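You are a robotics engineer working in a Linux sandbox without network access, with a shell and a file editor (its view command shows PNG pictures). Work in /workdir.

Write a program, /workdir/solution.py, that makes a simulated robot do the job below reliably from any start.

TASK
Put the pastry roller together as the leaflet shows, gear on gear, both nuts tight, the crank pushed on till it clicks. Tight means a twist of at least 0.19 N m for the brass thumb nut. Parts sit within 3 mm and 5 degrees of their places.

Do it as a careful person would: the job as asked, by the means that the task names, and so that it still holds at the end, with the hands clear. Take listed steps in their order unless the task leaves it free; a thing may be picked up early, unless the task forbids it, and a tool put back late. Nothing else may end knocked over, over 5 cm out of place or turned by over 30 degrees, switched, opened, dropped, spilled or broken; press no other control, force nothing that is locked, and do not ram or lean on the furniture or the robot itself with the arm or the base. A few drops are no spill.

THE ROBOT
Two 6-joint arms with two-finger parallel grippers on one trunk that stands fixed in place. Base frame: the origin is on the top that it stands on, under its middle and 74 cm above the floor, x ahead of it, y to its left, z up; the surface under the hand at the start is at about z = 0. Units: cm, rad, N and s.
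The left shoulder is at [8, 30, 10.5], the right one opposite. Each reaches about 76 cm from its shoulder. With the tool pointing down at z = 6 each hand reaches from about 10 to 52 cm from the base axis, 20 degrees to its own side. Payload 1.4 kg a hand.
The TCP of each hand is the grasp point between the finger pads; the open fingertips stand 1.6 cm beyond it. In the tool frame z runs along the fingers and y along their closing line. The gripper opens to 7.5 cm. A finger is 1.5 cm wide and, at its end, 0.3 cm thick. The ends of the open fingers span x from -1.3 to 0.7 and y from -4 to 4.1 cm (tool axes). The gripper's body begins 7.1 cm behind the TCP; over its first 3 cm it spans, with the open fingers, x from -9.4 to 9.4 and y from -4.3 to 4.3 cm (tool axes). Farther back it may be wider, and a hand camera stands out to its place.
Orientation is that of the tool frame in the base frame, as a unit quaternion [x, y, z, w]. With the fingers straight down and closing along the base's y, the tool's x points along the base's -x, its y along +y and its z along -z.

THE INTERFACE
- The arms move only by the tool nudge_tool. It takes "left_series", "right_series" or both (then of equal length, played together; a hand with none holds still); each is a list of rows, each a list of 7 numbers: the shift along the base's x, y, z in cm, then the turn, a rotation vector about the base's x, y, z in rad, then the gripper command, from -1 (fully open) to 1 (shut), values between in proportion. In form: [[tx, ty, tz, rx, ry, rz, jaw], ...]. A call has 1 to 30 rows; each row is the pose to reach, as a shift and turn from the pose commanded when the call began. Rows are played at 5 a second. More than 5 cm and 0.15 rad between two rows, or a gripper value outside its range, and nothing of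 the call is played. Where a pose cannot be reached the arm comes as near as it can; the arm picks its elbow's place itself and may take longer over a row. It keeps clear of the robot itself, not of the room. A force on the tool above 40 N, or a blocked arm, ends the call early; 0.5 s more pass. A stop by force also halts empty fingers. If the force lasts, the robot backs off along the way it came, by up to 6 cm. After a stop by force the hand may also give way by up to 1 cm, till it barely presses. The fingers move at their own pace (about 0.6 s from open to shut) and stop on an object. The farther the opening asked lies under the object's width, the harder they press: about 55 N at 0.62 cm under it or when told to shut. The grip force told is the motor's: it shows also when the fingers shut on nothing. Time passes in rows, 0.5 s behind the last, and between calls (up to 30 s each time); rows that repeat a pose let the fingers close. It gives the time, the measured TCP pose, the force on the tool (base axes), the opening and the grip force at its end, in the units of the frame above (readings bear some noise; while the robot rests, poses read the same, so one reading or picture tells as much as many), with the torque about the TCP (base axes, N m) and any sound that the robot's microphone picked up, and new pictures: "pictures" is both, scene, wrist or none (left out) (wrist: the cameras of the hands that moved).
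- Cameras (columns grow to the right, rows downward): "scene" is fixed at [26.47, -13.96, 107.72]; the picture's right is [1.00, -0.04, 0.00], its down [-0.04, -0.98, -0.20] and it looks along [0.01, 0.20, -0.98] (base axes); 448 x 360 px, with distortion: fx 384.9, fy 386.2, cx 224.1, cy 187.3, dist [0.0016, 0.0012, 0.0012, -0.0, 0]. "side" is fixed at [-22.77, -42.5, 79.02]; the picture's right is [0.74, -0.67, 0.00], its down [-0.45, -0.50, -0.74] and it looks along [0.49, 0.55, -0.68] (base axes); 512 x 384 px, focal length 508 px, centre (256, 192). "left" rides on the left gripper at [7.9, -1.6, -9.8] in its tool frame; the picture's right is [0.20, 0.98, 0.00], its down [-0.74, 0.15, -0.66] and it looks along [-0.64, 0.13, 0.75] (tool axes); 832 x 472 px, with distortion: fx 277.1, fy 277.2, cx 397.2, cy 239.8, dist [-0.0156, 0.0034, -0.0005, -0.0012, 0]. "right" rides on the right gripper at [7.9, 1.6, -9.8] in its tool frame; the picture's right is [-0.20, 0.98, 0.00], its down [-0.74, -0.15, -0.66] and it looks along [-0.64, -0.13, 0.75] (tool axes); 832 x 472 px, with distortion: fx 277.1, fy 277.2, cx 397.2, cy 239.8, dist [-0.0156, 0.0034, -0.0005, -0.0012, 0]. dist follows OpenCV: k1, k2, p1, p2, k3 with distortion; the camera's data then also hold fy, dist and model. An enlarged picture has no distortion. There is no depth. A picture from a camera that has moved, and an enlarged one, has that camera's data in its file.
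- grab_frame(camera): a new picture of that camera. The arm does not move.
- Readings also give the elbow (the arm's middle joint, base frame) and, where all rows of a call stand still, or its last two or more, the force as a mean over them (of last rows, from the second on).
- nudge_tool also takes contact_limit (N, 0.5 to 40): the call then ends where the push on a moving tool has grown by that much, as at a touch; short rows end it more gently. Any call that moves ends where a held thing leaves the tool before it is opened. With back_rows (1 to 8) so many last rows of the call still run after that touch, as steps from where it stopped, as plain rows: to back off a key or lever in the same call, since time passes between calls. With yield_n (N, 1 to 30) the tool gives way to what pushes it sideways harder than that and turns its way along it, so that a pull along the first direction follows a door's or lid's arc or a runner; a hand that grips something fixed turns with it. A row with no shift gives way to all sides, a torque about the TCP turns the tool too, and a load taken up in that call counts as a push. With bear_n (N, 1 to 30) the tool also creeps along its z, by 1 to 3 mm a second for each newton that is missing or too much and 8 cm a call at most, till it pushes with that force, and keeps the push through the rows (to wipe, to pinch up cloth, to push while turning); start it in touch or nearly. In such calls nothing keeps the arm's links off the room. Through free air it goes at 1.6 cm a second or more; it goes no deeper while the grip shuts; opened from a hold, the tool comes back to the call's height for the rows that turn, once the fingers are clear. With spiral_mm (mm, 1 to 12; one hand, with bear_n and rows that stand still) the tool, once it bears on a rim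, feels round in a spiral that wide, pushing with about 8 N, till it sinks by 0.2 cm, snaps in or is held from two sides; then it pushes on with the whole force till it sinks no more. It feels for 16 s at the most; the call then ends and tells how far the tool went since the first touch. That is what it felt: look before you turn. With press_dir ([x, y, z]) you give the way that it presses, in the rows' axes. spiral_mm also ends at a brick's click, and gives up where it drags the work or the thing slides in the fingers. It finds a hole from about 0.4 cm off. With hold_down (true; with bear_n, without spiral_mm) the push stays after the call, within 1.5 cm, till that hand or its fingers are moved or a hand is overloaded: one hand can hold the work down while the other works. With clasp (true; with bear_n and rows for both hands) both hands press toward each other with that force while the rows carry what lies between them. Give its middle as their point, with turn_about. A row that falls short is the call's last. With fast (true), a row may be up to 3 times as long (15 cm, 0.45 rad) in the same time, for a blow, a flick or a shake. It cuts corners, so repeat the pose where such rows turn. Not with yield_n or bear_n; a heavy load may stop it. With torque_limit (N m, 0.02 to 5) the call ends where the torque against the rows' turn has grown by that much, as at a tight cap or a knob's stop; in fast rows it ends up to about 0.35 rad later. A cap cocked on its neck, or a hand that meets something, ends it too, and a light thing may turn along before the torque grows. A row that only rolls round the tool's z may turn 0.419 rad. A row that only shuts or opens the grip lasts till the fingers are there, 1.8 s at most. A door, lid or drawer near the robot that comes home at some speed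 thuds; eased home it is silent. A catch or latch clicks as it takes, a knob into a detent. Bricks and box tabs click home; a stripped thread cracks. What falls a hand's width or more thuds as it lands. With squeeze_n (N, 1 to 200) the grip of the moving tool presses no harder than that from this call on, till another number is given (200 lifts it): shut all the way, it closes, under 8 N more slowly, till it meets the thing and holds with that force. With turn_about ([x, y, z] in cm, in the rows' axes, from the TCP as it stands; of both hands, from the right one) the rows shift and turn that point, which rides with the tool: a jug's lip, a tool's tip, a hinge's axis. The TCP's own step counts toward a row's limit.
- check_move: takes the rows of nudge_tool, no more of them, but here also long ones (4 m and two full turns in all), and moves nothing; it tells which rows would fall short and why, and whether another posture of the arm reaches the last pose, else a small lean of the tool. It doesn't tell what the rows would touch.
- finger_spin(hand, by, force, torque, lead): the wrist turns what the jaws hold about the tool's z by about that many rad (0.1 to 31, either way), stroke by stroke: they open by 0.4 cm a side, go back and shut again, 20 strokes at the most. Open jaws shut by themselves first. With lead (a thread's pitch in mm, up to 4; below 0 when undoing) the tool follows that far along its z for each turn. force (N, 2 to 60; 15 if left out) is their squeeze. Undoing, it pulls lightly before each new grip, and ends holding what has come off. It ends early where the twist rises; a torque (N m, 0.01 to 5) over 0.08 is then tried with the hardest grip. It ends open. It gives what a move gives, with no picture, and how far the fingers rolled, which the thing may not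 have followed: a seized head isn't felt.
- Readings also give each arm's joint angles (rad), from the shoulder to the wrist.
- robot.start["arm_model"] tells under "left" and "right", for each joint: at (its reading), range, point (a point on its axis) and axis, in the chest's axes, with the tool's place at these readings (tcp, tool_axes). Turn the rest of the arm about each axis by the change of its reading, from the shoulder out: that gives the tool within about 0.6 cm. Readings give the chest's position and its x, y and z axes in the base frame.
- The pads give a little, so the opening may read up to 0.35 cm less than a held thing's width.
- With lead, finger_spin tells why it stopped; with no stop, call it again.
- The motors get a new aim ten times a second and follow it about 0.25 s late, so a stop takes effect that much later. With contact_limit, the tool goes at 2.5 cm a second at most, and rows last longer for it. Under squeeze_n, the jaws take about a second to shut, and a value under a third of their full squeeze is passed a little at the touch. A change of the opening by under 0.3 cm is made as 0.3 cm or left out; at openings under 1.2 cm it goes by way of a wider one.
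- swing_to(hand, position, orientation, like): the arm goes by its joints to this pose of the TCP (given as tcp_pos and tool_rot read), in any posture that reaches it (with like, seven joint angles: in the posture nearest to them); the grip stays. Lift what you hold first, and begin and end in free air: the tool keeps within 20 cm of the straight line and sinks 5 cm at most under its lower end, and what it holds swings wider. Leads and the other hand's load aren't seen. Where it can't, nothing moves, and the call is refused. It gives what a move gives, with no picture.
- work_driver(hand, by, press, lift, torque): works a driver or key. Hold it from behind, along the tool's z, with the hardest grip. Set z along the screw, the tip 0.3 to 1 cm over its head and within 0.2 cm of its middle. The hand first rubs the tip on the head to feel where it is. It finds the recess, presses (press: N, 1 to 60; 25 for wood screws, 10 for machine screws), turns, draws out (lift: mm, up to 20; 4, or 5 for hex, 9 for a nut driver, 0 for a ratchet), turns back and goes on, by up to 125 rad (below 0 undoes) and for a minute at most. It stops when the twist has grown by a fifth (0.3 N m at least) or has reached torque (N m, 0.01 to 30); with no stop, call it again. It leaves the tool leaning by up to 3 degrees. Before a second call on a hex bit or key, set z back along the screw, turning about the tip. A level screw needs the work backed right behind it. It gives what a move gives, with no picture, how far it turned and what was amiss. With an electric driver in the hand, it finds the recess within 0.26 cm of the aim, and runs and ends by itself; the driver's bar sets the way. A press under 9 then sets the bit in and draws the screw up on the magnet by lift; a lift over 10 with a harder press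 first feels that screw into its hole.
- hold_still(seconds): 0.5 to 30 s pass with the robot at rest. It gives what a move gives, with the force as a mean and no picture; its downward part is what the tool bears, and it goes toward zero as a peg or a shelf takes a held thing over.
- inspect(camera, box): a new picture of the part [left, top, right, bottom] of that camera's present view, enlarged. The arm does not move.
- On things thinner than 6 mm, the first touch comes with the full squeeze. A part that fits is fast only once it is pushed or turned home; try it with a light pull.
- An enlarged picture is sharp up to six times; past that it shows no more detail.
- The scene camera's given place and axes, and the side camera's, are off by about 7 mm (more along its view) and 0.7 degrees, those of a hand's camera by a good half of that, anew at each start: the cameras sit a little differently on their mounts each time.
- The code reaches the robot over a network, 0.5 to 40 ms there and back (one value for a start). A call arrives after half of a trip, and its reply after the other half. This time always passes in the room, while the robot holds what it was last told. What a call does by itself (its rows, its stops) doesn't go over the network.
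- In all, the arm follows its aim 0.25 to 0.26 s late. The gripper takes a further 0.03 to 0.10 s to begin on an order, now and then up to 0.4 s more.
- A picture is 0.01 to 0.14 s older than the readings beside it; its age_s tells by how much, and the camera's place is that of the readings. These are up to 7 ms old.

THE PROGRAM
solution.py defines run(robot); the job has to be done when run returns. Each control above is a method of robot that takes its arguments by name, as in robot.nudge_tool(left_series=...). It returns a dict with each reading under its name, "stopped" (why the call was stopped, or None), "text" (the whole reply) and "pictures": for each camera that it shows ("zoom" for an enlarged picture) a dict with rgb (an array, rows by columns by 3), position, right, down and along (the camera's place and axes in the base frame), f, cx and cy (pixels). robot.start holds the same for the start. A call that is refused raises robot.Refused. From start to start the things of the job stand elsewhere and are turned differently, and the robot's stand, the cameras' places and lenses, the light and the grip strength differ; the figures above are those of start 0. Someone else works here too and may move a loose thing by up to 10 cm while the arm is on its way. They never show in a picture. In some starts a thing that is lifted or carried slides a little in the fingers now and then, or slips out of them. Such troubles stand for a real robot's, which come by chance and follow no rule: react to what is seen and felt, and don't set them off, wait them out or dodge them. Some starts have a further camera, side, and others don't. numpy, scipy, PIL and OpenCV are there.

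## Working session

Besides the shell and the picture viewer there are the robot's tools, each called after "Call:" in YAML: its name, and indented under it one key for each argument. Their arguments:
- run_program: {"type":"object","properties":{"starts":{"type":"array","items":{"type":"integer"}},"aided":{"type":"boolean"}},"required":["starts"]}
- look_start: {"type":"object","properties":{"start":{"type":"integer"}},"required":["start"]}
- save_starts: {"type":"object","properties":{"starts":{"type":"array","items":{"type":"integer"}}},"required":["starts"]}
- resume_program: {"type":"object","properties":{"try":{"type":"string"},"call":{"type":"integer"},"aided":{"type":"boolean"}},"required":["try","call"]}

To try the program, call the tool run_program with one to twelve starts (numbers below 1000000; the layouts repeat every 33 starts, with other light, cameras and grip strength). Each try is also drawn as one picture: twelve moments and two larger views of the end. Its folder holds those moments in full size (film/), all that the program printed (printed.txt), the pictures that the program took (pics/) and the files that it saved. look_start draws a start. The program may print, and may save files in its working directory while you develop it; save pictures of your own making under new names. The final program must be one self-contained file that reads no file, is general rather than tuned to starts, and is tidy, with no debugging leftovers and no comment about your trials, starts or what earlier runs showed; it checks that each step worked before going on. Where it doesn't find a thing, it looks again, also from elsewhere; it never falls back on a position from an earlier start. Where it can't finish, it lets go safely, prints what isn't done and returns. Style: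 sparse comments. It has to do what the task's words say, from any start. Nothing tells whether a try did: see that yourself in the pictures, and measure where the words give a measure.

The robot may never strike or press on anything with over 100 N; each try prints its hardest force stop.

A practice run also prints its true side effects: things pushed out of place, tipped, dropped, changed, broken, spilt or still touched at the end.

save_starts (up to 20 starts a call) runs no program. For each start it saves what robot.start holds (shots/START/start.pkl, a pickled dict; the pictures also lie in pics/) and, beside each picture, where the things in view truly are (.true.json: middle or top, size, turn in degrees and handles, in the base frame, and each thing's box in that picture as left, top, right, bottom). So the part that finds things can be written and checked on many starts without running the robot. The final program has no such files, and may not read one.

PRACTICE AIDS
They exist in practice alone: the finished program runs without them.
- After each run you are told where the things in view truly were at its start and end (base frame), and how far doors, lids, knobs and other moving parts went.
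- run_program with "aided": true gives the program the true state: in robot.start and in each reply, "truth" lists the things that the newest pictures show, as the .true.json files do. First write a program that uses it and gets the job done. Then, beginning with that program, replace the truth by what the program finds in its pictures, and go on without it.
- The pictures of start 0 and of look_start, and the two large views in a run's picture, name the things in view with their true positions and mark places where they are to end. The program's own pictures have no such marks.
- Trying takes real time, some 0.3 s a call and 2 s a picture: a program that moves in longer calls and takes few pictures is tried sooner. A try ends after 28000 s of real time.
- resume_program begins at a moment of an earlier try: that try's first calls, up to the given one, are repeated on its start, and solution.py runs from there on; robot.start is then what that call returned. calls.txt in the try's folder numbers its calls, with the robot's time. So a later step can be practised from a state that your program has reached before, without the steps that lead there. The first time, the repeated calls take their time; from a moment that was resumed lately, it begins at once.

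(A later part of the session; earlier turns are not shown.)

```bash
cd /workdir && cat src/5_arm.py
```

```text
# -------------------------------------------------------------------- arms

TREMBLE = np.linspace(FRICTION_LAG + [0.007, 0, 0, 0.002, 0.006, 0.006], 0.5 * FRICTION_LAG, 12)
TREMBLE *= np.cos(np.arange(12) * np.pi / 2)[:, None]


class Arm:
    """One arm. Joint angles are as the motors read them; poses are true ones, by the calibration."""

    def __init__(self, cell, side):
        self.cell, self.side = cell, side
        self.sign = 1 if side == 'left' else -1
        start = cell.robot.start
        self.base = shift(np.array(start['chest position']).round(1) * [1, 1, 0] + [6, 30 * self.sign, 0])
        self.take(start)
        view = Picture(start['pictures'][side])
        self.lens = view.f, view.c, view.size
        self.given_mount = inv(forward(self.base, self.q)) @ view.camera
        self.white = np.median(view.rgb[-70:, 330:470].reshape(-1, 3), 0)
        self.housing = camera_model(self.given_mount)
        self.sightings, self.finger_sighting = [], None
        self.calibrate(np.zeros(18))
        self.postures = np.random.default_rng(0).uniform([-1.4, -1, -1, 0.3, -1.1, -1.95], [1.4, 0.8, 1, 1.45, 1.1, 1.95],
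                                                         (80000, 6))
        self.eyes, self.used = forward(self.base, self.postures) @ self.given_mount, []
        self.goal, self.aim = self.q.copy(), self.q.copy()
        self.parked = np.array([self.sign, -0.3, -0.05, 1.35, 0, 0])
        self.lead, self.trim = np.zeros(6), np.zeros(6)
        self.width, self.held, self.grip, self.hold_width = min(self.opening, 7.5), None, None, 0.0

    def calibrate(self, errors):
        self.errors, self.offset = errors, errors[:6]
        self.stand, self.mount = self.base @ untwist(errors[6:12]), self.given_mount @ untwist(errors[12:])

    def take(self, reply):
        self.reading = {key[len(self.side) + 1:]: value for key, value in reply.items() if key.startswith(self.side)}
        self.q = inverse(self.base, pose(Rotation.from_quat(self.reading['tool_rot']).as_matrix(),
                                         self.reading['tcp_pos']))
        self.opening = self.reading['opening']

    def links(self, q):
        return chain(self.stand, q + self.offset + FLEX * gravity_torque(chain(self.base, q)))

    def pose_at(self, q):
        return self.links(q)[..., 6, :, :]

    def joints_for(self, T):
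        q = inverse(self.stand, T) - self.offset
        return q - FLEX * gravity_torque(chain(self.base, q))

    def nearest(self, T):
        """Joint angles that reach the position of T, leaning the tool as far as the limits demand."""
        for _ in range(8):
            q = np.clip(self.joints_for(T), LOW + 0.04, HIGH - 0.04)
            T = pose(self.pose_at(q)[..., :3, :3], T[..., :3, 3])
        return q

    @property
    def tool(self):
        return self.pose_at(self.q)

    @property
    def camera(self):
        return self.tool @ self.mount

    def hand(self, tools, opening=None):
        opening = self.opening if opening is None else opening
        return [(fingers_model(round(opening * 10) / 10), tools), (PALM, tools), (self.housing, tools)]

    def body(self, q, opening=None, load=True):
        links = self.links(q)
        tools = links[..., 6, :, :]
        parts = self.hand(tools, opening) + [(ARM_LINKS[i], links[..., i, :, :]) for i in (1, 2, 3)]
        return parts + ([(self.held.model, tools @ self.grip)] if self.held and load else [])

    def gaps(self, q, opening=None, ignore=(), load=True, most=2.0, planning=False):
        """For each posture, the least gap to the things, the table and the robot itself."""
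        body, other = self.body(q, opening, load), self.cell.other(self)
        rest = other.body(other.parked if planning else other.q) + [(ARM_LINKS[0], other.stand)]
        folded = [(model, inv(body[3][1]) @ tools) for model, tools in body[:3]]
        return np.minimum.reduce([
            clearance(body, self.cell.things(ignore), most),
            clearance(body[1:3], [], most + 0.7) - 0.7,
            clearance(body, rest, most + 3, floor=False) - 3,
            clearance(body[:3], [(ARM_LINKS[0], self.stand), (TRUNK, np.eye(4))], most + 2, floor=False) - 2,
            clearance(folded, [(ARM_LINKS[1], np.eye(4))], most + 1.5, floor=False) - 1.5])

    # Moving

    def yielding(self, q, point, force, torque=(0, 0, 0)):
        """How far the aims must lie beyond the joints to exert a force at a point, and a torque."""
        J = jacobian(self.links(q), point)
        return np.einsum('...wj,...w->...j', J, np.concatenate(np.broadcast_arrays(force, torque), -1)) / STIFFNESS

    def play(self, path, extra=0.0, lead=True, settle=False, **options):
        """Plays joint angles as rows, aiming ahead for friction and weight. Returns the last reply.

        With settle it ends in a dying tremble, which centres the joints in their friction and backlash."""
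        path, aims = np.atleast_2d(path), []
        for q in path:
            self.lead = np.clip(self.lead + 3 * (q - self.goal), -FRICTION_LAG, FRICTION_LAG) * lead
            self.goal = q
            aims.append(q + self.lead + self.trim)
        if settle:
            path, aims = np.vstack([path, self.goal + 0 * TREMBLE]), np.vstack([aims, self.goal + self.trim + TREMBLE])
            self.lead = np.zeros(6)
        aims = aims + np.zeros_like(path) + extra
        if self.held:
            centres = apply(self.pose_at(path) @ self.grip, self.held.model.centre[None])[:, 0]
            aims += self.yielding(path, centres, self.held.kind.weight * Z)
        aims = np.clip(aims, LOW + 0.003, HIGH - 0.003)
        steps = np.diff(forward(self.base, np.vstack([self.aim, aims])), axis=0)
        sizes = np.maximum(norm(steps[:, :3, 3]) / 4.5, norm(steps[:, :3, :3].reshape(-1, 9)) / 0.18)
        parts = (sizes / (3 if options.get('fast') else 1)).astype(int) + 1
        aims = np.vstack([np.linspace(a, b, n + 1)[1:] for a, b, n in zip(np.vstack([self.aim, aims]), aims, parts)])
        while len(aims):
            now, poses = forward(self.base, self.aim), forward(self.base, aims[:30])
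            turns = rotvec(poses[:, :3, :3] @ now[:3, :3].T)
            n = np.argmax(np.r_[norm(turns), 9] > 2.8)
            rows = np.c_[poses[:, :3, 3] - now[:3, 3], turns, np.full(len(poses), 1 - self.width / 3.75)][:n]
            reply = self.cell.call('nudge_tool', **{self.side + '_series': rows.tolist()}, **options)
            self.aim, aims = aims[n - 1], aims[n:]
            if 'out of reach' in reply['text']:
                reply['stopped'] = reply['stopped'] or 'out of reach'
            if reply['stopped']:
                self.forget_aim()
            if self.held and self.opening < self.hold_width - 0.6:
                self.held.lost = True
                raise Failed(f'the {self.release().kind.name} slipped from the fingers')
            if reply['stopped']:
                break
        return reply

    def release(self):
        part, self.held = self.held, None
        part.pose = self.tool @ self.grip
        return part

    def forget_aim(self):
        """For when the commanded pose is the measured one."""
        self.goal, self.aim, self.lead = self.q.copy(), self.q.copy(), np.zeros(6)

    def paced(self, corners, step):
        """Rows along joint-space corners, about step cm apart, starting and ending gently."""
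        fine = np.vstack([np.linspace(a, b, 12)[:-1] for a, b in zip(corners, corners[1:])] + [corners[-1]])
        moves = np.diff(forward(self.base, fine), axis=0)
        lengths = np.maximum(norm(moves[:, :3, 3]), 24 * norm(moves[:, :3, :3].reshape(-1, 9)))
        way = np.r_[0, np.cumsum(np.maximum(lengths, 25 * np.abs(np.diff(fine, axis=0)).max(1)) + 1e-6)]
        n = int(way[-1] / step + 1.9)
        pace = np.minimum(np.minimum(np.arange(1, n + 1), np.arange(n, 0, -1)), 2.5)
        return np.array([np.interp(np.cumsum(pace) / pace.sum() * way[-1], way, joint) for joint in fine.T]).T

    def line(self, T, step=1.0, **options):
        """Moves the tool straight to a pose."""
        corners = self.nearest(between(self.pose_at(self.goal), T, np.linspace(0, 1, 7)[1:]))
        return self.play(np.vstack([self.paced(np.vstack([self.goal, corners]), step), corners[-1]]), **options)

    def raised(self, q, height):
        T = self.pose_at(q)
        T[..., 2, 3] = np.maximum(T[..., 2, 3], height)
        return self.nearest(T)

    def way_to(self, q):
        """The corners of a way to joint angles that keeps clear of everything."""
        ends, opening = np.array([self.goal, q]), max(self.opening, self.width)
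        tools, room = self.pose_at(ends), self.gaps(ends, opening)
        if room[1] < -0.1:
            raise Failed(f'something is in the way of the {self.side} hand')

        def allowed(postures):
            places = self.pose_at(postures)[:, :3, 3]
            away = norm(places[:, None] - tools[:, :3, 3])
            high = places[:, 2] >= np.minimum((tools[:, 2, 3] - 1 + 0.3 * away).min(1), 11)
            needed = np.minimum((room - 0.15 + widening * away).min(1), 1.8)
            return high & (self.gaps(postures, opening) >= needed)

        random, above = np.random.default_rng(0), self.raised(np.repeat(ends, 3, 0), [12, 21, 29] * 2)
        for count, lowest, widening in ((14, 27, 0.2), (40, 12, 0.1), (120, 12, 0.03)):
            others = ends[0] + random.uniform(-0.2, 1.2, (count, 1)) * (ends[1] - ends[0])
            others = self.raised(others + random.normal(0, 0.3, (count, 6)), random.uniform(lowest, 28, count))
            near = self.nearest(shift(random.normal(6 * Z, 4, (count // 5, 1, 3))) @ tools).reshape(-1, 6)
            nodes = np.vstack([above, others, near])
            nodes = np.vstack([ends, nodes[allowed(nodes)]])
            way = shortest_way(nodes, lambda i, j: allowed(self.paced(nodes[[i, j]], 1.5)).all())
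            if way is not None:
                return way
        raise Failed('there is no free way')

    def travel(self, q, settle=False):
        rows = self.paced(self.way_to(q), 2.6 if self.held else 3.6)
        reply = self.play(np.vstack([rows, q]), settle=settle)
        if norm(self.miss()) > 2:
            raise Failed(f'the {self.side} arm did not get through: {reply["stopped"] or "it is held back"}')

    def reach(self, T, tolerance=0.05):
        """Comes to rest at a pose close by, trimming the aim by what it misses."""
        for gain in (0.8, 0.5, 0.4):
            self.line(T, settle=True)
            self.learn(gain)
            if norm(self.miss() * [1, 1, 0.5]) < tolerance:
                break

    def learn(self, gain):
        say('    learn', self.miss(), (self.goal - self.q) * 1000, self.trim * 1000)
        self.trim = np.clip(self.trim + gain * (self.goal - self.q), -0.04, 0.04)

    def miss(self):
        """From where the fingertips should be to where they are."""
        return np.subtract(*apply(self.pose_at(np.array([self.q, self.goal])), 1.6 * Z[None])[:, 0])

    def park(self):
        if norm(self.parked - self.goal) > 0.1:
            self.travel(self.parked)

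    def jaws(self, width, **options):
        self.width = float(np.clip(width, 0, 7.5))
        return self.play([self.goal] * 3, **options)

    # Seeing

    def look(self, points=None, margin=0.0):
        """A picture of the hand's camera; with points, enlarged on them with a margin in cm."""
        if points is None:
            data = self.cell.call('grab_frame', camera=self.side)['pictures'][self.side]
        else:
            f, c, size = self.lens
            local = apply(inv(self.camera), np.atleast_2d(points))
            depth = np.maximum(local[:, 2:], 3)
            low = (f * (local[:, :2] - margin) / depth + c).min(0).clip(0, size - 40)
            high = (f * (local[:, :2] + margin) / depth + c).max(0).clip(low + 30, size)
            box = [int(edge) for edge in (*low, *high)]
            data = self.cell.call('inspect', camera=self.side, box=box)['pictures']['zoom']
        picture = Picture(data, self.camera, self.hand(self.tool)[:2], self.white)
        picture.arm, picture.q = self, self.q
        return picture

    def update(self, picture):
        """Places one of its pictures anew, by the present calibration."""
        tool = self.pose_at(picture.q)
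        picture.camera, picture.hand = tool @ self.mount, [(model, tool) for model, _ in picture.hand]

    def face(self, points, near, far, variety=0.0):
        """Goes where the camera, near to far away, sees points well; variety favours postures not used before."""
        rays = points.mean(0) - self.eyes[:, :3, 3]
        aimed = np.sum(self.eyes[:, :3, 2] * unit(rays), 1) > 0.8
        picks = np.flatnonzero(aimed & (norm(rays) > near) & (norm(rays) < far) & (unit(rays)[:, 2] < -0.45))
        q, cameras = self.postures[picks], self.eyes[picks]
        local = apply(inv(cameras), points)
        u, v = np.moveaxis(local[..., :2] / np.maximum(local[..., 2:], 0.1), -1, 0)
        beside_fingers = np.abs(u) > 0.25 + 0.7 * v + self.width / 12 * (v > -0.25)
        free = (np.abs(u) < 1.2) & (v > -0.7) & (v < 0.4) & (beside_fingers | (v < -0.25))
        sight = np.mean(free * (cameras[:, None, 2, 3] - points[:, 2]) * near / norm(local) ** 2, 1) * free.mean(1)
        novelty = norm(q[:, None] - self.postures[self.used])
        novelty += norm(cameras[:, None, :3, 3] - self.eyes[self.used, :3, 3]) / 12
        score = sight + variety * novelty.min(1, initial=4) * (sight > 0.2) - 0.02 * norm(q - self.goal)
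        score -= 0.3 * (variety > 0) * (norm(cameras[:, :3, 3] - self.camera[:3, 3]) < 13)
        order = np.argsort(-score)[:400]
        order = order[self.gaps(q[order], most=2.5) >= 2.5] if len(order) else order
        if not len(order):
            raise Failed(f'no view for the {self.side} camera')
        self.used.append(picks[order[0]])
        self.travel(q[order[0]], settle=True)
```

```bash
cd /workdir && cat src/6_cell.py src/7_frame.py
```

```text
# ---------------------------------------------------------------- the cell

TABLE = (12, 52), (-70, 66)
LIKELY = 0.85  # the least score of a thing that is there
TRAYS = {'narrow tray': [name for name in ('nut', 'cap', 'pressure block', 'spacer', 'bearing') for _ in range(2)],
         'wide tray': ['short roller', 'short roller', 'crank', 'feed table']}


def levelled(T):
    return flat(*T[:2, 3], heading(T), FEET)


def askew(T):
    return norm(T[2, :2]) > 2 * DEG


class Cell:
    """The arms and what is known of the things on the table."""

    def __init__(self, robot):
        self.robot = robot
        self.arms = [Arm(self, 'left'), Arm(self, 'right')]
        self.frame, self.trays, self.parts, self.fixtures = None, [], [], [TRUNK, UNSEEN]
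        self.sounds = ''

    def call(self, name, **arguments):
        reply = getattr(self.robot, name)(**arguments)
        self.sounds += str(reply.get('heard', ''))
        if 'left_tcp_pos' in reply:
            for arm in self.arms:
                arm.take(reply)
        return reply

    def other(self, arm):
        return self.arms[arm is self.arms[0]]

    def things(self, ignore=()):
        """The model and pose of all that stands on the table."""
        ignore = [None, *ignore] + [arm.held for arm in self.arms] + [part for part in self.parts if part.lost]
        return [(model, np.eye(4)) for model in self.fixtures] + [
            (thing.model, thing.pose) for thing in [self.frame] + self.trays + self.parts if thing not in ignore]

    def floor(self, spots):
        """The height of what lies under spots: the table, a tray or the frame's base."""
        tops = [(tray, TRAY_FLOOR) for tray in self.trays] + [(self.frame, FEET + 1.2)]
        return np.max([thing.covers(spots, 0) * top for thing, top in tops], 0)

    # Calibration: joint offsets, the arms' stands and the cameras' mounts, from the fingers and the frame

    def sight_fingers(self, arm):
        tips = np.array([(0, side * y, z) for side in (-1, 1) for y, z in ((4, 1.6), (5, -3))])
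        picture, model = arm.look(apply(arm.tool, tips), 1.2), fingers_model(round(arm.opening, 1))
        picture.camera, picture.hand = arm.given_mount, []
        spread = spread_of(0.4, 0.4 * DEG, arm.mount[:3, 3])
        T = capture([picture], model, np.eye(4), spread, 0.3)
        T, told, found = fit([picture], model, T, spread, 0.15, np.eye(4))
        if found > 0.5:
            arm.finger_sighting = inv(arm.given_mount) @ T, weight_of(told, 0.04, 0.3 * DEG)
            arm.width = 0.0

    def sight_frame(self, picture):
        """Looks for the frame in one picture whose camera may be some degrees off."""
        picture.arm.update(picture)
        known = picture.arm.sightings
        region = np.add.outer(self.frame.pose[:2, 3], (-6, 6)) if known else TABLE
        results = [(0, None, None)]
        for T in ([self.frame.pose] if known else []) + search([picture], KINDS['frame'], region, 4, lambda _: FEET):
            spread = spread_of(0.4, 2.5 * DEG, (inv(T) @ picture.camera)[:3, 3]) + spread_of(0.5, 1.5 * DEG)
            T = capture([picture], FRAME, T, spread, 0.7, 400)
            for reach in (0.7, 0.3):
                T, told, found = fit([picture], FRAME, T, 16 * spread, reach)
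            results.append((found * min(1, evidence(picture, FRAME, T[None], 0.2)[2, 0] / 0.6), T, told))
            if known and results[-1][0] > 0.5:
                break
        found, T, told = max(results, key=lambda result: result[0])
        if found > 0.45:
            picture.arm.sightings.append((picture.q, inv(picture.camera) @ T, weight_of(told, 0.04, 0.12 * DEG)))
            self.frame = self.frame or Thing(KINDS['frame'], T)
            self.calibrate()

    def calibrate(self):
        def misses(x):
            rows = [(x[:36].reshape(2, 18) / ERROR_SIZES).ravel()]
            for arm, errors in zip(self.arms, x[:36].reshape(2, 18)):
                arm.calibrate(errors)
                if arm.finger_sighting:
                    rows.append(arm.finger_sighting[1] @ twist(inv(arm.mount @ arm.finger_sighting[0])))
                if arm.sightings:
                    q, seen, weights = map(np.array, zip(*arm.sightings))
                    off = twist(inv(arm.pose_at(q) @ arm.mount @ seen) @ flat(*x[36:], FEET))
                    rows.append(np.einsum('nij,nj->ni', weights, off).ravel())
            return np.concatenate(rows)

        x = np.r_[self.arms[0].errors, self.arms[1].errors, self.frame.pose[:2, 3], heading(self.frame.pose)]
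        for loss in ('soft_l1', 'cauchy'):
            x = least_squares(misses, x, loss=loss, f_scale=2, x_scale='jac', max_nfev=25).x
        self.frame.pose = flat(*x[36:], FEET)
        misses(x)

    # Survey

    def survey(self):
        for arm in self.arms:
            arm.line(shift(0, 0, max(2, 22 - arm.tool[2, 3])) @ arm.tool, 2.5)
        for arm in self.arms:
            arm.park()
        pictures = self.look_over(0)
        for _ in range(2):
            pictures += [] if self.frame else self.look_over(0.2)
        if not self.frame:
            raise Failed('the frame was not found')
        for arm in self.arms:
            for _ in range(12):
                if len(arm.sightings) < 7 or not arm.finger_sighting:
                    arm.face(thinned(self.frame.points, 30), 24, 38, 0.4)
                    if not arm.finger_sighting:
                        self.sight_fingers(arm)
                    self.sight_frame(arm.look(self.frame.points if arm.sightings else None, 2))
            arm.park()
            if len(arm.sightings) < 4:
                raise Failed(f'the {arm.side} camera could not make out the frame')
        for picture in pictures:
            picture.arm.update(picture)
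        self.find_parts(pictures)
        self.fixtures = [TRUNK, FAR_SIDE]

    def look_over(self, variety):
        pictures = []
        for arm in self.arms:
            for y in (48, 26, 6):
                spots = grid((18, 50), (y - 18, y + 19), 6) * [1, arm.sign]
                arm.face(np.c_[spots, np.ones(len(spots))], 34, 48, variety)
                if not arm.finger_sighting:
                    self.sight_fingers(arm)
                    arm.play(arm.goal, settle=True)
                pictures.append(arm.look())
            arm.park()
        for picture in pictures[::-1]:
            self.sight_frame(picture)
        return pictures

    def nearer(self, point):
        return min(self.arms, key=lambda arm: norm(arm.stand[:2, 3] - point[:2]))

    def view(self, region, count, near=30):
        """Pictures of a region of the table from fresh viewpoints."""
        spots = grid(*region, near / 6)
        points = np.vstack([np.c_[spots, np.full(len(spots), z)] for z in (0, 5)])
        arm, pictures = self.nearer(region.mean(1)), []
        self.other(arm).park()
        for _ in range(count):
            arm.face(points, near, 1.5 * near, 0.08)
            pictures.append(arm.look(points, near / 10))
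        return pictures

    def find_parts(self, overviews):
        for name, contents in TRAYS.items():
            trays = locate(overviews, KINDS[name], ((22, 44), TABLE[1]), 4, lambda _: 0, [self.frame] + self.trays, blur=0.5)
            region = around(trays[0].points, 0) if trays else np.array(TABLE)
            pictures, wanted = self.view(region, 2), list(contents)
            say('tray', [(t.centre, round(t.score, 2)) for t in trays[:2]])
            if trays and trays[0].score > LIKELY:
                tray = trays[0]
                tray.pose = fit(pictures, tray.model, tray.pose, lying(tray.pose, 0.7, 2 * DEG, 0.1), 0.7)[0]
                self.trays.append(tray)
                say('tray', tray.centre, heading(tray.pose) / DEG)
            for margin in (0, 5, 12, 40):
                region = np.clip(region + [-margin, margin], *np.array(TABLE).T[..., None])
                pictures += (self.view(region, 2) if margin else []) + (overviews if margin == 12 else [])
                for name in list(wanted):
                    if part := self.find(KINDS[name], pictures, region, [KINDS[name].rests], [self.frame]):
                        self.parts.append(part)
                        wanted.remove(name)
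                if not wanted:
                    break
            else:
                raise Failed(f'not found: {", ".join(wanted)}')
            if 'short roller' in contents:
                rollers = [part for part in self.parts if part.kind.name == 'short roller']
                for picture in pictures:
                    picture.explain([])
                longer = max(rollers, key=lambda part: merit(pictures, AXLE_END, part.pose[None], 0.2)[0])
                longer.kind, longer.model = KINDS['long roller'], LONG_ROLLER

    def find(self, kind, pictures, region, groups, taken, **options):
        """The likeliest part of a kind that is not known yet, lying in one of the groups of rests; or None."""
        taken = taken + [part for part in self.parts if not part.lost]
        things = [thing for rests in groups
                  for thing in locate(pictures, kind, region, max(3, 6 // len(groups)), self.floor, taken, rests, **options)]
        say('found', kind.name, [(t.centre, t.pose[2, :3].round(1), round(float(t.score), 2)) for t in sorted(things, key=lambda t: -t.score)[:1 + 4 * (len(groups) > 1)]])
        return max((thing for thing in things if thing.score > LIKELY), key=lambda thing: thing.score, default=None)

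    def confirm(self, part, pictures):
        """Whether a loose part lies about where it was; if so, its pose is refined."""
        for picture in pictures:
            picture.blockers = self.things([part])
            picture.explain([other for other in self.parts if other is not part and not other.lost])
        spread = lying(part.pose, 0.4, 0.5 / part.model.radius, 0.15, 0.4 * DEG)
        T = capture(pictures, part.model, part.pose, spread, 0.3, 200)
        T, _, found = fit(pictures, part.model, T, spread, 0.2, part.pose)
        score = merit(pictures, part.model, T[None], 0.25)[0]
        say('confirm', part.kind.name, round(found, 2), round(score, 2), twist(inv(part.pose) @ T))
        for picture in pictures:
            picture.blockers = []
        part.lost = found < 0.22 or found + score < LIKELY
        part.pose = part.pose if part.lost else T
        return not part.lost

    def make_out(self, part, pictures, region):
        """Looks for a lost part in pictures, then from close by to tell how it lies."""
        kind = part.kind
        groups, taken = [kind.rests] + [[T] for T in kind.falls], [self.frame] * (kind.colour == 'green')
        if thing := self.find(kind, pictures, region, groups, taken):
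            part.pose, part.lost, region = thing.pose, False, around(thing.points, 1)
            pictures = self.view(region, 2, 11 + 2 * kind.model.radius ** 0.9)
            part.lost = True
            if thing := self.find(kind, pictures, region, groups, taken, blur=0.2, tilt=3 * DEG):
                part.pose, part.lost = thing.pose, False

    def find_again(self, part):
        """Looks for a lost part round its last place, then farther off; checks its neighbours on the way."""
        last = part.centre[:2]
        tiles = sorted(grid((21, 45), (-55, 56), 22), key=lambda tile: norm(tile - last))
        for centre in [last, last, *tiles]:
            region = np.clip(centre[:, None] + [-13, 13], *np.array(TABLE).T[..., None])
            pictures = self.view(region, 2)
            for other in self.parts:
                if other.seat is None and not other.lost and norm(other.centre[:2] - centre) < 10:
                    self.confirm(other, pictures)
            self.make_out(part, pictures, region)
            if not part.lost:
                return
        raise Failed(f'the {part.kind.name} was not found again')

    def find_lost(self):
        for _ in range(6):
            for part in self.parts:
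                if part.lost:
                    self.find_again(part)

    def place_frame(self, T):
        self.frame.pose = T
        for part in self.parts:
            if part.seat is not None:
                part.pose = T @ part.seat

    def see_frame(self, pictures):
        """Whether the frame stands about where it was; if so, its pose is refined."""
        mounted, T = [part for part in self.parts if part.seat is not None], self.frame.pose
        for picture in pictures:
            picture.blockers = self.things([self.frame])
            picture.explain(mounted)
        spread = lying(T, 0.8, 4 * DEG, 0.25, (0.5 if mounted else 2) * DEG)
        fits = [fit(pictures, FRAME, start, spread, 0.5, T) for start in (T, capture(pictures, FRAME, T, spread, 0.6))]
        T, _, found = max(fits, key=lambda result: result[2])
        say('see_frame', [round(f[2], 2) for f in fits], twist(inv(self.frame.pose) @ T))
        if found > 0.3:
            self.place_frame(T if askew(T) else levelled(T))
        return found > 0.3

    def find_frame(self):
        last = self.frame.pose
        for margin in (0, 8, 14):
            region = around(apply(last, FRAME.points), margin)
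            pictures = self.view(region, 2 if margin else 1)
            others = [thing.pose for thing in locate(pictures, KINDS['frame'], region, 3, lambda _: FEET)] if margin else []
            for T in others + [last]:
                self.place_frame(T)
                if self.see_frame(pictures):
                    return
        raise Failed('the frame was not found again')


# -------------------------------------------------------- moving the frame
# Lifted a little by one cheek, the frame turns on its far edge or slides lengthwise, like a wheelbarrow.

RIM = np.array([p for p in itertools.product(np.linspace(-10.5, 10.5, 8), np.linspace(-7, 7, 6), [0])
                if abs(p[0]) > 10 or abs(p[1]) > 6])
STUDS = np.array([(-CHEEK, STUD, 0), (CHEEK, STUD, 0)])
MOVES = [(side, shift(-10.5 * side, 0, 0) @ flat(way, 0, angle * DEG) @ shift(10.5 * side, 0, 0))
         for side in (-1, 1) for way, angle in ((2, 0), (-2, 0), (0, 6), (0, -6))]
CHEEK_GRIPS = grips((0, 180), (0.2, 8.6), (-15, 0, 15))


def handy(cell, T, slack):
    """Whether the frame stands where one arm reaches well over both studs, with room for the crank."""
    crank = apply(T, np.array([(17, SLOT, 0)]))[0]
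    return not askew(T) and norm(crank) > 18 - slack and crank[0] < 38 + slack and any(
        np.abs(norm(apply(T, STUDS)[:, :2] - arm.stand[:2, 3]) - 26.5).max() < slack for arm in cell.arms)


def frame_route(cell):
    """The moves, as (number, pose after it), that bring the frame to a handy place."""
    spots = grid((-10, 80), (-90, 90), 0.5)
    spots = np.c_[spots, np.full(len(spots), 0.3)]
    room = np.min([model.distance(apply(inv(T), spots)) for model, T in cell.things([cell.frame])
                   + [(ARM_LINKS[0], arm.stand) for arm in cell.arms]], 0).reshape(180, 360)
    stands = np.array([arm.stand[:2, 3] for arm in cell.arms])

    def gap(T):
        return room[tuple(np.round(2 * apply(T, RIM)[:, :2] + (20, 180)).astype(int).T)].min()

    least, tie = min(gap(cell.frame.pose) - 0.3, 1), itertools.count()
    queue, seen = [(0, next(tie), [(-9, levelled(cell.frame.pose))])], set()
    while queue:
        cost, _, route = heapq.heappop(queue)
        last, T = route[-1]
        key = last // 4, round(T[0, 3] / 1.5), round(T[1, 3] / 1.5), round(heading(T) / (6 * DEG))
        if key in seen:
            continue
        seen.add(key)
        if len(route) > 1 and handy(cell, T, 3) and gap(T) > 1.5:
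            return route[1:]
        for number, (side, move) in enumerate(MOVES):
            cheek = apply(np.array([T, T @ move]), np.array([(side * CHEEK, SLOT, 0)]))[..., :2]
            if np.all(np.abs(norm(cheek - stands) - 28) < 12, 0).any() and (free := gap(T @ move)) > least:
                price = 1 + 2 * (number != last) + 8 * (number // 4 != last // 4) + 4 * max(0, 2.8 - free) ** 2
                heapq.heappush(queue, (cost + price, next(tie), route + [(number, T @ move)]))
    raise Failed('there is no room to move the frame')


def walk_frame(cell, arm, route):
    """Follows a route with the frame in the hand, adding as much force as its friction turns out to need."""
    grip, extra = inv(cell.frame.pose) @ arm.tool, np.zeros(6)
    height, width = FEET + grip[2, 3], arm.opening

    def pull(T, force):
        nonlocal extra
        q = arm.nearest(T)
        before, extra = extra, arm.yielding(q, T[:3, 3], force)
        arm.play(np.linspace(arm.goal, q, 6)[1:], np.linspace(before, extra, 6)[1:], lead=False)
        0 and say('walk', force, -arm.miss(), rotvec(T[:3, :3] @ arm.tool[:3, :3].T) / DEG, arm.reading['force'], arm.opening)
        return -arm.miss() * [1, 1, 0]

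    pull(shift(0, 0, 0.6) @ arm.tool, 12 * Z)
    for (number, T), (previous, _) in zip(route, [(None, None)] + route):
        target = shift(0, 0, 0.6) @ T @ grip
        if number != previous:
            force = 12 * Z + (7 if number % 4 < 2 else 2) * unit((target - arm.tool)[:3, 3] * [1, 1, 0])
        for _ in range(6):
            miss = pull(target, force)
            force = force + 1.3 * miss
            if norm(miss) < 1 or abs(arm.opening - width) > 0.12:
                break
        if norm(miss) > 1.5 or abs(arm.opening - width) > 0.12:
            break
    for _ in range(2):
        pull(shift(0, 0, height - arm.tool[2, 3]) @ arm.tool, 0 * Z)
    yaw = wrap(heading(arm.tool[:, 1:]) - heading(grip[:, 1:]))
    cell.place_frame(flat(*(arm.tool[:3, 3] - rot(yaw * Z) @ grip[:3, 3])[:2], yaw, FEET))


def move_frame(cell):
    for _ in range(10):
        if handy(cell, cell.frame.pose, 5):
            return
        route = frame_route(cell)
        say('route', [n for n, _ in route], route[-1][1][:2, 3], heading(route[-1][1]) / DEG)
        side = MOVES[route[0][0]][0]
        route = list(itertools.takewhile(lambda step: MOVES[step[0]][0] == side, route))
        poses, choices = np.array([cell.frame.pose] + [T for _, T in route]), []
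        for arm in cell.arms:
            arm.park()
        for arm, grip in itertools.product(cell.arms, shift(side * CHEEK, SLOT, 0) @ CHEEK_GRIPS):
            q = arm.joints_for(poses @ grip)
            count = np.argmin(np.r_[(leeway(q) > 0.1) & (arm.gaps(q, 7.5, [cell.frame]) > 1), False])
            if count > 1 and arm.gaps(q[:1], 7.5)[0] > 0.15:
                choices.append((count + np.minimum(leeway(q[:count]), 0.3).min() - 0.4 * norm(grip[:2, 2]),
                                count, arm, grip))
        if not choices:
            raise Failed('no hand can take hold of the frame')
        _, count, arm, grip = max(choices, key=lambda choice: choice[0])
        say('frame grip', arm.side, count, len(route), grip[:3, 3], grip[:3, 0])
        arm.width = 7.5
        arm.travel(arm.nearest(shift(0, 0, 8.5) @ cell.frame.pose @ grip), settle=True)
        if not cell.see_frame([arm.look(cell.frame.points, 2)]):
            cell.find_frame()
            continue
        arm.reach(shift(0, 0, 5.3) @ cell.frame.pose @ grip, 0.1)
        arm.line(cell.frame.pose @ grip)
        say('down', arm.miss())
        if norm(arm.miss()) < 0.8:
            arm.jaws(0)
            walk_frame(cell, arm, route[:count - 1])
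            arm.jaws(7.5)
        arm.line(shift(0, 0, 8.5) @ arm.tool, 1.5)
        if not cell.see_frame([arm.look(cell.frame.points, 2)]):
            cell.find_frame()
        say('frame', cell.frame.pose[:2, 3], heading(cell.frame.pose) / DEG)
    raise Failed('the frame could not be brought within reach')
```

```bash
cd /workdir && cat src/8_parts.py
```

```text
# ---------------------------------------------------------- choosing grips

def ease(arm, part, tools, away, opening):
    """How freely the open hand gets to each tool pose from a shift away; -inf where it can't."""
    shape, tools = tools.shape[:-2], tools.reshape(-1, 4, 4)
    _, firsts, copies = np.unique(tools.round(2) + 0.0, axis=0, return_index=True, return_inverse=True)
    q = arm.joints_for(np.array([np.eye(4), shift(away)])[:, None] @ tools[firsts])
    slack = np.minimum.reduce([leeway(q), q[..., 2] + 1.05, 1.25 - np.abs(q[..., 4])]).min(0)
    gaps = np.ones(len(firsts))
    for postures in q:
        good = (slack > 0.07) & (gaps > 0.08)
        if good.any():
            gaps[good] = np.minimum(gaps[good], arm.gaps(postures[good], min(opening, 7.5), [part], False, 0.7, True))
    scores = 2 * np.minimum(slack, 0.25) + 0.5 * np.minimum(gaps, 0.6) + np.abs(tools[firsts, 2, 2])
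    return np.where((slack > 0.07) & (gaps > 0.08), scores, -np.inf)[copies].reshape(shape)


def lying_ease(cell, part, poses):
    """By pose, then arm and grip."""
    tools = poses[:, None] @ part.kind.grips
    return np.hstack([ease(arm, part, tools, 4 * Z, part.kind.width + 1.5) for arm in cell.arms])


def righting_ease(cell, part, poses):
    """By pose, then arm and pinch; far more for pinches that come from nearer the part's top."""
    kind, scores = part.kind, np.empty((len(poses), 2, len(part.kind.pinches)))
    for (i, arm), span in itertools.product(enumerate(cell.arms), set(kind.spans)):
        tools = poses[:, None] @ kind.pinches[kind.spans == span]
        scores[:, i, kind.spans == span] = ease(arm, part, tools, 4 * Z, span + 1.5)
    return (scores - 10 * kind.pinches[:, 2, 2]).reshape(len(poses), -1)


def seat_ease(cell, part, seat, grips):
    """By twin, then arm and grip; less where the camera would not see the seat's mouth."""
    S, out = cell.frame.pose @ seat.pose, cell.frame.pose[:3, :3] @ seat.out
    tools, mouth, scores = S @ part.kind.twins[:, None] @ grips, S[:3, 3] + (seat.depth + 0.4) * out, []
    for arm in cell.arms:
        eyes = (tools @ arm.mount)[..., :3, 3] + seat.depth * out
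        blind = np.any([model.hides(apply(inv(T), mouth[None])[0], apply(inv(T), eyes), 0.25)
                        for model, T in cell.things([part])], 0)
        away = (seat.depth - seat.release + 0.5) * out
        scores.append(ease(arm, part, shift(seat.release * out) @ tools, away, part.kind.width + 0.7) - 1.5 * blind)
    return np.hstack(scores)


def free_spots(cell, part, count, rests):
    """Poses in which a part can be laid in a tray or on the table between the trays, and a bonus for room."""
    random, sides = np.random.default_rng(0), [thing.centre[1] for thing in cell.trays + [cell.frame]]
    poses = flat(*random.uniform((10, min(sides) - 12, 0), (45, max(sides) + 12, 2 * np.pi), (6000, 3)).T)
    poses = poses @ np.array(rests)[random.integers(len(rests), size=len(poses))]
    points = apply(poses, thinned(part.model.points, 150))
    in_tray = np.any([tray.covers(points, -1.8).all(1) for tray in cell.trays], 0)
    on_table = ~np.any([tray.covers(points, 1.5).any(1) for tray in cell.trays], 0)
    on_table &= (poses[:, 1, 3] > min(sides)) & (poses[:, 1, 3] < max(sides))
    poses[in_tray, 2, 3] += TRAY_FLOOR
    poses = poses[in_tray | on_table][:6 * count]
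    room = clearance([(part.model, poses)], cell.things([part, *cell.trays]), 3, floor=False)
    bonus = 0.2 * room - 0.05 * np.maximum(0, 20 - norm(poses[:, :2, 3]))
    return poses[room > 1.2][:count], bonus[room > 1.2][:count, None]


def plan(cell, seat, parts):
    """A part for a seat, the arm and grip, and either its twin in the seat or a spot from which it can get there."""
    taking = np.vstack([lying_ease(cell, part, part.pose[None]) for part in parts])
    part = parts[taking.max(1).argmax()]
    seating = seat_ease(cell, part, seat, part.kind.grips)
    worth, spot = seating.max(0), None
    if not np.isfinite(taking + worth).any():
        spots, bonus = free_spots(cell, part, 200, part.kind.rests)
        laying = lying_ease(cell, part, spots) + bonus
        for _ in range(3):
            onward = (laying + (laying + worth).max(1, keepdims=True)) / 3
            worth = onward.max(0)
            if np.isfinite(taking + worth).any():
                spot = spots[onward[:, np.argmax(taking.max(0) + worth)].argmax()]
                break
        else:
            raise Failed(f'no hand can bring the {part.kind.name} to its place')
    best = np.argmax(taking.max(0) + worth)
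    arm, grip = divmod(best, len(part.kind.grips))
    twin = part.kind.twins[seating[:, best].argmax()]
    return parts[taking[:, best].argmax()], cell.arms[arm], part.kind.grips[grip], twin, spot


# ------------------------------------------------------- taking and laying

def see_held(cell, arm, picture, doubt, lifted=True):
    """Whether the part can be made out in the fingers, about as thought or slid; if so, its grip is refined."""
    part, expected, M = arm.held, arm.tool @ arm.grip, inv(arm.grip)
    picture.blockers, best, most = cell.things(), 0.0, 0.0
    for slide, swing in ((doubt, 15 * doubt), (0.5, 8), (0.9, 30)):
        spread = spread_of((slide, 0.05, slide), np.array([0.8, swing, 0.8]) * DEG, M[:3, 3] + M[:3, 2], M[:3, :3])
        T = capture([picture], part.model, expected, spread, 0.3, 400) if slide > doubt else expected
        T, _, found = fit([picture], part.model, T, spread, max(0.1, 1.5 * doubt), expected)
        matches = found * len(picture.visible(part.model, T)[0])
        say('see_held', slide, round(found, 2), twist(inv(expected) @ T) * [1, 1, 1, 57, 57, 57], round(matches))
        if found > 1.15 * best and matches > 1.15 * most:
            best, most, part.pose = found, matches, T
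        if best > (0.35 if slide > doubt or not lifted else 0.58):
            break
    if best > 0.2:
        arm.grip = inv(arm.tool) @ part.pose
    return best > 0.2


def pick(cell, arm, part, grip, width):
    cell.other(arm).park()
    arm.width, arm.trim = min(7.5, width + 1.5), np.zeros(6)
    arm.travel(arm.nearest(shift(0, 0, 4) @ part.pose @ grip))
    if not cell.confirm(part, [arm.look(part.points, 1.5)]):
        raise Failed(f'the {part.kind.name} is not where it was')
    if width > 6:
        arm.reach(shift(0, 0, 2) @ part.pose @ grip, 0.1)
    arm.reach(part.pose @ grip, 0.15)
    part.lost = True
    if norm(arm.miss()) > 0.6:
        raise Failed(f'the hand did not get down to the {part.kind.name}')
    arm.jaws(0)
    say('gripped', arm.opening, arm.miss())
    if abs(arm.opening + 0.1 - width) > 0.3:
        arm.jaws(width + 1.5)
        raise Failed(f'the fingers did not close on the {part.kind.name}')
    arm.held, arm.grip, arm.hold_width, arm.trim = part, inv(arm.tool) @ part.pose, arm.opening, np.zeros(6)
    arm.grip[1, 3] -= (arm.grip @ grip)[1, 3]
    if not see_held(cell, arm, arm.look(part.points, 0.8), 0.15, lifted=False):
        let_go(arm, 1.5, 5 * Z)
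        raise Failed(f'the {part.kind.name} cannot be made out in the fingers')
    part.lost = False
    arm.line(shift(0, 0, 4) @ arm.tool)


def let_go(arm, spare, away):
    arm.release()
    arm.jaws(arm.hold_width + 0.08 + spare)
    arm.trim = np.zeros(6)
    arm.line(shift(away) @ arm.pose_at(arm.goal), 1.2)


def lay_down(cell, arm, spot):
    part = arm.held
    arm.travel(arm.nearest(shift(0, 0, 4) @ spot @ inv(arm.grip)), settle=True)
    arm.learn(0.8)
    seen = see_held(cell, arm, arm.look(apply(arm.tool @ arm.grip, part.model.points), 1.5), 0.1)
    arm.line(shift(0, 0, -0.2) @ spot @ inv(arm.grip), 0.6, settle=True)
    say('laid', arm.miss())
    let_go(arm, 1.5, 5 * Z)
    part.pose, part.lost = spot, not seen or part.tipped or spot[2, 2] < 0.999 and len(part.kind.falls) > 0


def on_edge(part, spots, grip):
    """The spots, tilted a little where that spares the hand a steep lean; let go there, the part drops into place."""
    along, centre = (spots @ inv(grip))[:, :3, 2], shift(part.model.centre)
    tilt = np.clip(np.arccos(np.clip(-along[:, 2], -1, 1)) - 36 * DEG, 0, 15 * DEG)
    tilted = spots @ centre
    tilted[:, :3, :3] = rot(unit(np.cross(along, -Z)) * tilt[:, None]) @ tilted[:, :3, :3]
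    return spots @ inv(resting(part.model, spots)) @ resting(part.model, tilted @ inv(centre))


def put_aside(cell, arm):
    """Lays the held part down upright, or else so that it can be taken from nearer its top."""
    part = arm.held
    for rests in filter(len, (part.kind.rests, [T for T in part.kind.falls if T[2, 2] < 0.5])):
        spots, bonus = free_spots(cell, part, 500, rests)
        tilted = on_edge(part, spots, arm.grip) if len(part.kind.falls) else spots
        scores = ease(arm, part, tilted @ inv(arm.grip), 4 * Z, arm.hold_width + 1.5) + bonus[:, 0]
        best = [i for i in np.argsort(-scores)[:120] if np.isfinite(scores[i])]
        if best and rests is not part.kind.rests:
            scores[best] += righting_ease(cell, part, spots[best]).max(1).clip(-50)
        if best:
            return lay_down(cell, arm, tilted[max(best, key=scores.__getitem__)])
    raise Failed(f'there is no place to lay the {part.kind.name}')


def turn_upright(cell, part):
    for _ in range(5):
        if not part.tipped:
            return
        scores = righting_ease(cell, part, part.pose[None])[0]
        if not np.isfinite(scores).any():
            break
        arm, best = divmod(scores.argmax(), len(part.kind.pinches))
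        say('RIGHT', part.kind.name, arm, part.pose[2, :3], part.kind.pinches[best][:3, 2], part.kind.spans[best], (part.pose @ part.kind.pinches[best])[:3, 2])
        pick(cell, cell.arms[arm], part, part.kind.pinches[best], part.kind.spans[best])
        put_aside(cell, cell.arms[arm])
        cell.find_lost()
    raise Failed(f'the {part.kind.name} could not be turned upright')


def fetch(cell, seat):
    """Takes a part for a seat in a grip that fits there, laying it down for a new grip if need be."""
    parts = [part for part in cell.parts if part.kind is seat.kind and part.seat is None]
    for _ in range(5):
        cell.find_lost()
        for part in parts:
            turn_upright(cell, part)
        part, arm, grip, twin, spot = plan(cell, seat, parts)
        say('FETCH', part.kind.name, arm.side, grip[:3, 3], grip[:3, 2], rotvec(twin[:3, :3]) / DEG, spot is not None and (spot[:2, 3], heading(spot) / DEG))
        pick(cell, arm, part, grip, part.kind.width)
        if spot is None:
            return Fitting(cell, arm, seat, twin)
        lay_down(cell, arm, spot)
    raise Failed(f'the {seat.kind.name} could not be taken')


# ------------------------------------------------------------ fitting parts

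def gauge(cell, arm, part, seat, beside):
    """How far a part stands out of its seat, seen against a thing beside it; None if it is not there."""
    picture = arm.look(apply(cell.frame.pose @ seat.pose, part.model.points), 4)
    picture.blockers = cell.things([beside])
    centre = (inv(beside.pose) @ cell.frame.pose @ seat.pose)[:3, 3]
    B = fit([picture], beside.model, beside.pose, spread_of(0.25, (0.3 * DEG, 0.3 * DEG, DEG), centre), 0.35)[0]
    picture.blockers = [(model, B @ inv(beside.pose) @ T) for model, T in cell.things([part])]
    poses = B @ inv(beside.pose) @ cell.frame.pose @ seat.pose @ part.kind.twins
    home = poses[merit([picture], part.model, poses, 0.4).argmax()]
    spread = spread_of(0.06 + 0.4 * seat.out, (2 + 3 * seat.out) * DEG)
    starts = home, capture([picture], part.model, home, spread, 0.25, 200)
    T, _, found = max((fit([picture], part.model, T, spread, 0.15, home) for T in starts), key=lambda result: result[2])
    say('gauge', part.kind.name, round(found, 2), twist(inv(home) @ T) * [1, 1, 1, 57, 57, 57], (inv(beside.pose) @ B @ shift(centre))[:3, 3] - centre)
    out = (inv(home) @ T)[:3, 3] @ seat.out
    return out if found > 0.35 and out > -0.4 else None


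class Fitting:
    """Bringing the part in an arm's fingers into its seat."""

    def __init__(self, cell, arm, seat, twin):
        self.cell, self.arm, self.seat, self.part, self.level = cell, arm, seat, arm.held, FEET
        scores = seat_ease(cell, arm.held, seat, inv(arm.grip)[None])[:, cell.arms.index(arm)]
        self.twin = arm.held.kind.twins[scores.argmax()] if np.isfinite(scores).any() else twin

    @property
    def place(self):
        return self.cell.frame.pose @ self.seat.pose

    @property
    def outward(self):
        return self.place[:3, :3] @ self.seat.out

    def tool(self, out):
        """The tool pose that holds the part so many cm out of its seat."""
        return self.place @ shift(np.multiply.outer(out, self.seat.out)) @ self.twin @ inv(self.arm.grip)

    def offset(self):
        return (inv(self.place) @ self.arm.tool @ self.arm.grip)[:3, 3]

    def out(self):
        return self.offset() @ self.seat.out

    def push(self, force):
        """What to add to the aims to push the part inward."""
        return self.arm.yielding(self.arm.goal, self.place[:3, 3], -force * self.outward)

    def see(self, doubt):
        """Measures the held part and the frame about its seat in one picture."""
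        cell, arm, seat, part = self.cell, self.arm, self.seat, self.part
        mouth = shift((seat.depth - 1) * self.outward) @ self.place
        picture = arm.look(np.vstack(apply(np.array([mouth, arm.tool @ arm.grip]), part.model.points)), 1 + 12 * doubt)
        if not see_held(cell, arm, picture, 0.03 + doubt / 6):
            raise Failed(f'the {part.kind.name} cannot be made out in the fingers')
        picture.blockers = cell.things([cell.frame]) + [(part.model, part.pose)]
        centre = (inv(cell.frame.pose) @ mouth)[:3, 3]
        level = flat(*mouth[:2, 3], heading(mouth), self.level) @ shift(-centre * [1, 1, 0])
        spread = spread_of((doubt, doubt, 0.02), np.array([0.25, 0.25, 4 * doubt]) * DEG, centre)
        T, _, found = fit([picture], seat.landmark, cell.frame.pose, spread, 1.5 * doubt, level)
        say('see_frame', round(found, 2), twist(inv(self.place) @ T @ seat.pose) * [1, 1, 1, 57, 57, 57], T[2, 3])
        if found > 0.25:
            cell.place_frame(T)
        return found > 0.25

    def lowest(self):
        """How deep the fingers can go with the part and still open."""
        outs = np.linspace(0, self.seat.release + 0.7 * (self.seat.release > 0), 10)
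        q = self.arm.joints_for(self.tool(outs))
        gaps = np.where(leeway(q) > 0, self.arm.gaps(q, self.part.kind.width + 0.7, load=False), -1)
        say('lowest', gaps, leeway(q).min())
        if gaps.max() < -0.15:
            raise Failed(f'the {self.part.kind.name} sits badly in the fingers')
        return outs[np.argmax(gaps >= min(0.15, gaps.max()))]

    def enter(self):
        """Lines the part up by sight and brings it into the mouth of its seat, feeling round for it if need be."""
        arm, depth, upright = self.arm, self.seat.depth, self.seat.out is Z
        self.lowest()
        arm.travel(arm.nearest(self.tool(depth + self.seat.wait)), settle=True)
        arm.learn(0.8)
        if not self.see(0.4):
            raise Failed('the frame is not where it was')
        for aside in shift(np.vstack([np.zeros((2, 3)), 0.2 * spokes(self.outward, 3)])):
            self.lowest()
            arm.reach(self.tool(depth + 0.4), 0.3)
            self.see(0.08)
            arm.reach(aside @ self.tool(depth + 0.3))
            say('before', self.offset())
            arm.line(aside @ self.tool(depth - 0.8), 0.3)
            for radius in (0.2, 0.45, 0.8, 0):
                say('after', self.offset())
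                if self.out() < depth - 0.45:
                    return
                circle = shift(radius * spokes(self.outward, 12)) @ aside @ self.tool(depth - 0.5)
                arm.play(arm.nearest(circle), self.push(0 if upright else 4))
            self.level += upright * 0.7 * np.clip(self.out() - depth, -0.15, 0.3)
            arm.line(self.tool(depth + 0.6))
            self.see(0.2)
        raise Failed(f'the {self.part.kind.name} did not go in')

    def lower(self):
        """Slides the part down its seat as far as the fingers can follow."""
        lowest = self.lowest()
        self.arm.line(self.tool(lowest - 0.2), 0.7)
        for force in (0, 5, 10):
            say('seated', lowest, self.offset(), self.arm.reading['force'])
            if self.out() > lowest + 0.25:
                self.arm.play(self.arm.goal, self.push(force), settle=True)
        if self.out() > lowest + 0.25 + 0.5 * self.seat.release:
            self.arm.line(self.tool(self.seat.depth + 1), 0.7)
            raise Failed(f'the {self.part.kind.name} stuck on its way in')

    def leave(self, spare, height):
        let_go(self.arm, spare, height * Z)
        self.part.seat = self.seat.pose @ self.twin
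        self.cell.place_frame(self.cell.frame.pose)

    def check(self, allowed):
        """Sees that the part is home: looks again if in doubt, and presses it down if it stands proud."""
        cell, arm, part = self.cell, self.arm, self.part
        for attempt in range(6):
            out = gauge(cell, arm, part, self.seat, cell.frame)
            if out is not None and out < allowed:
                return
            if out is not None and attempt % 2 and self.seat.out is Z:
                arm.width = part.kind.width - 0.9
                above = self.tool(self.seat.depth + 3)
                arm.travel(arm.nearest(above))
                arm.line(self.tool(self.seat.release), settle=True)
                arm.line(above)
            else:
                arm.face(thinned(part.points, 20), 12, 24, 0.3)
        part.seat, part.lost = None, True
        raise Failed(f'the {part.kind.name} is not in its place')

    def set_in(self):
        self.enter()
        self.lower()
        self.leave(0.7, max(2.5, self.seat.depth - self.out() + 2))
```

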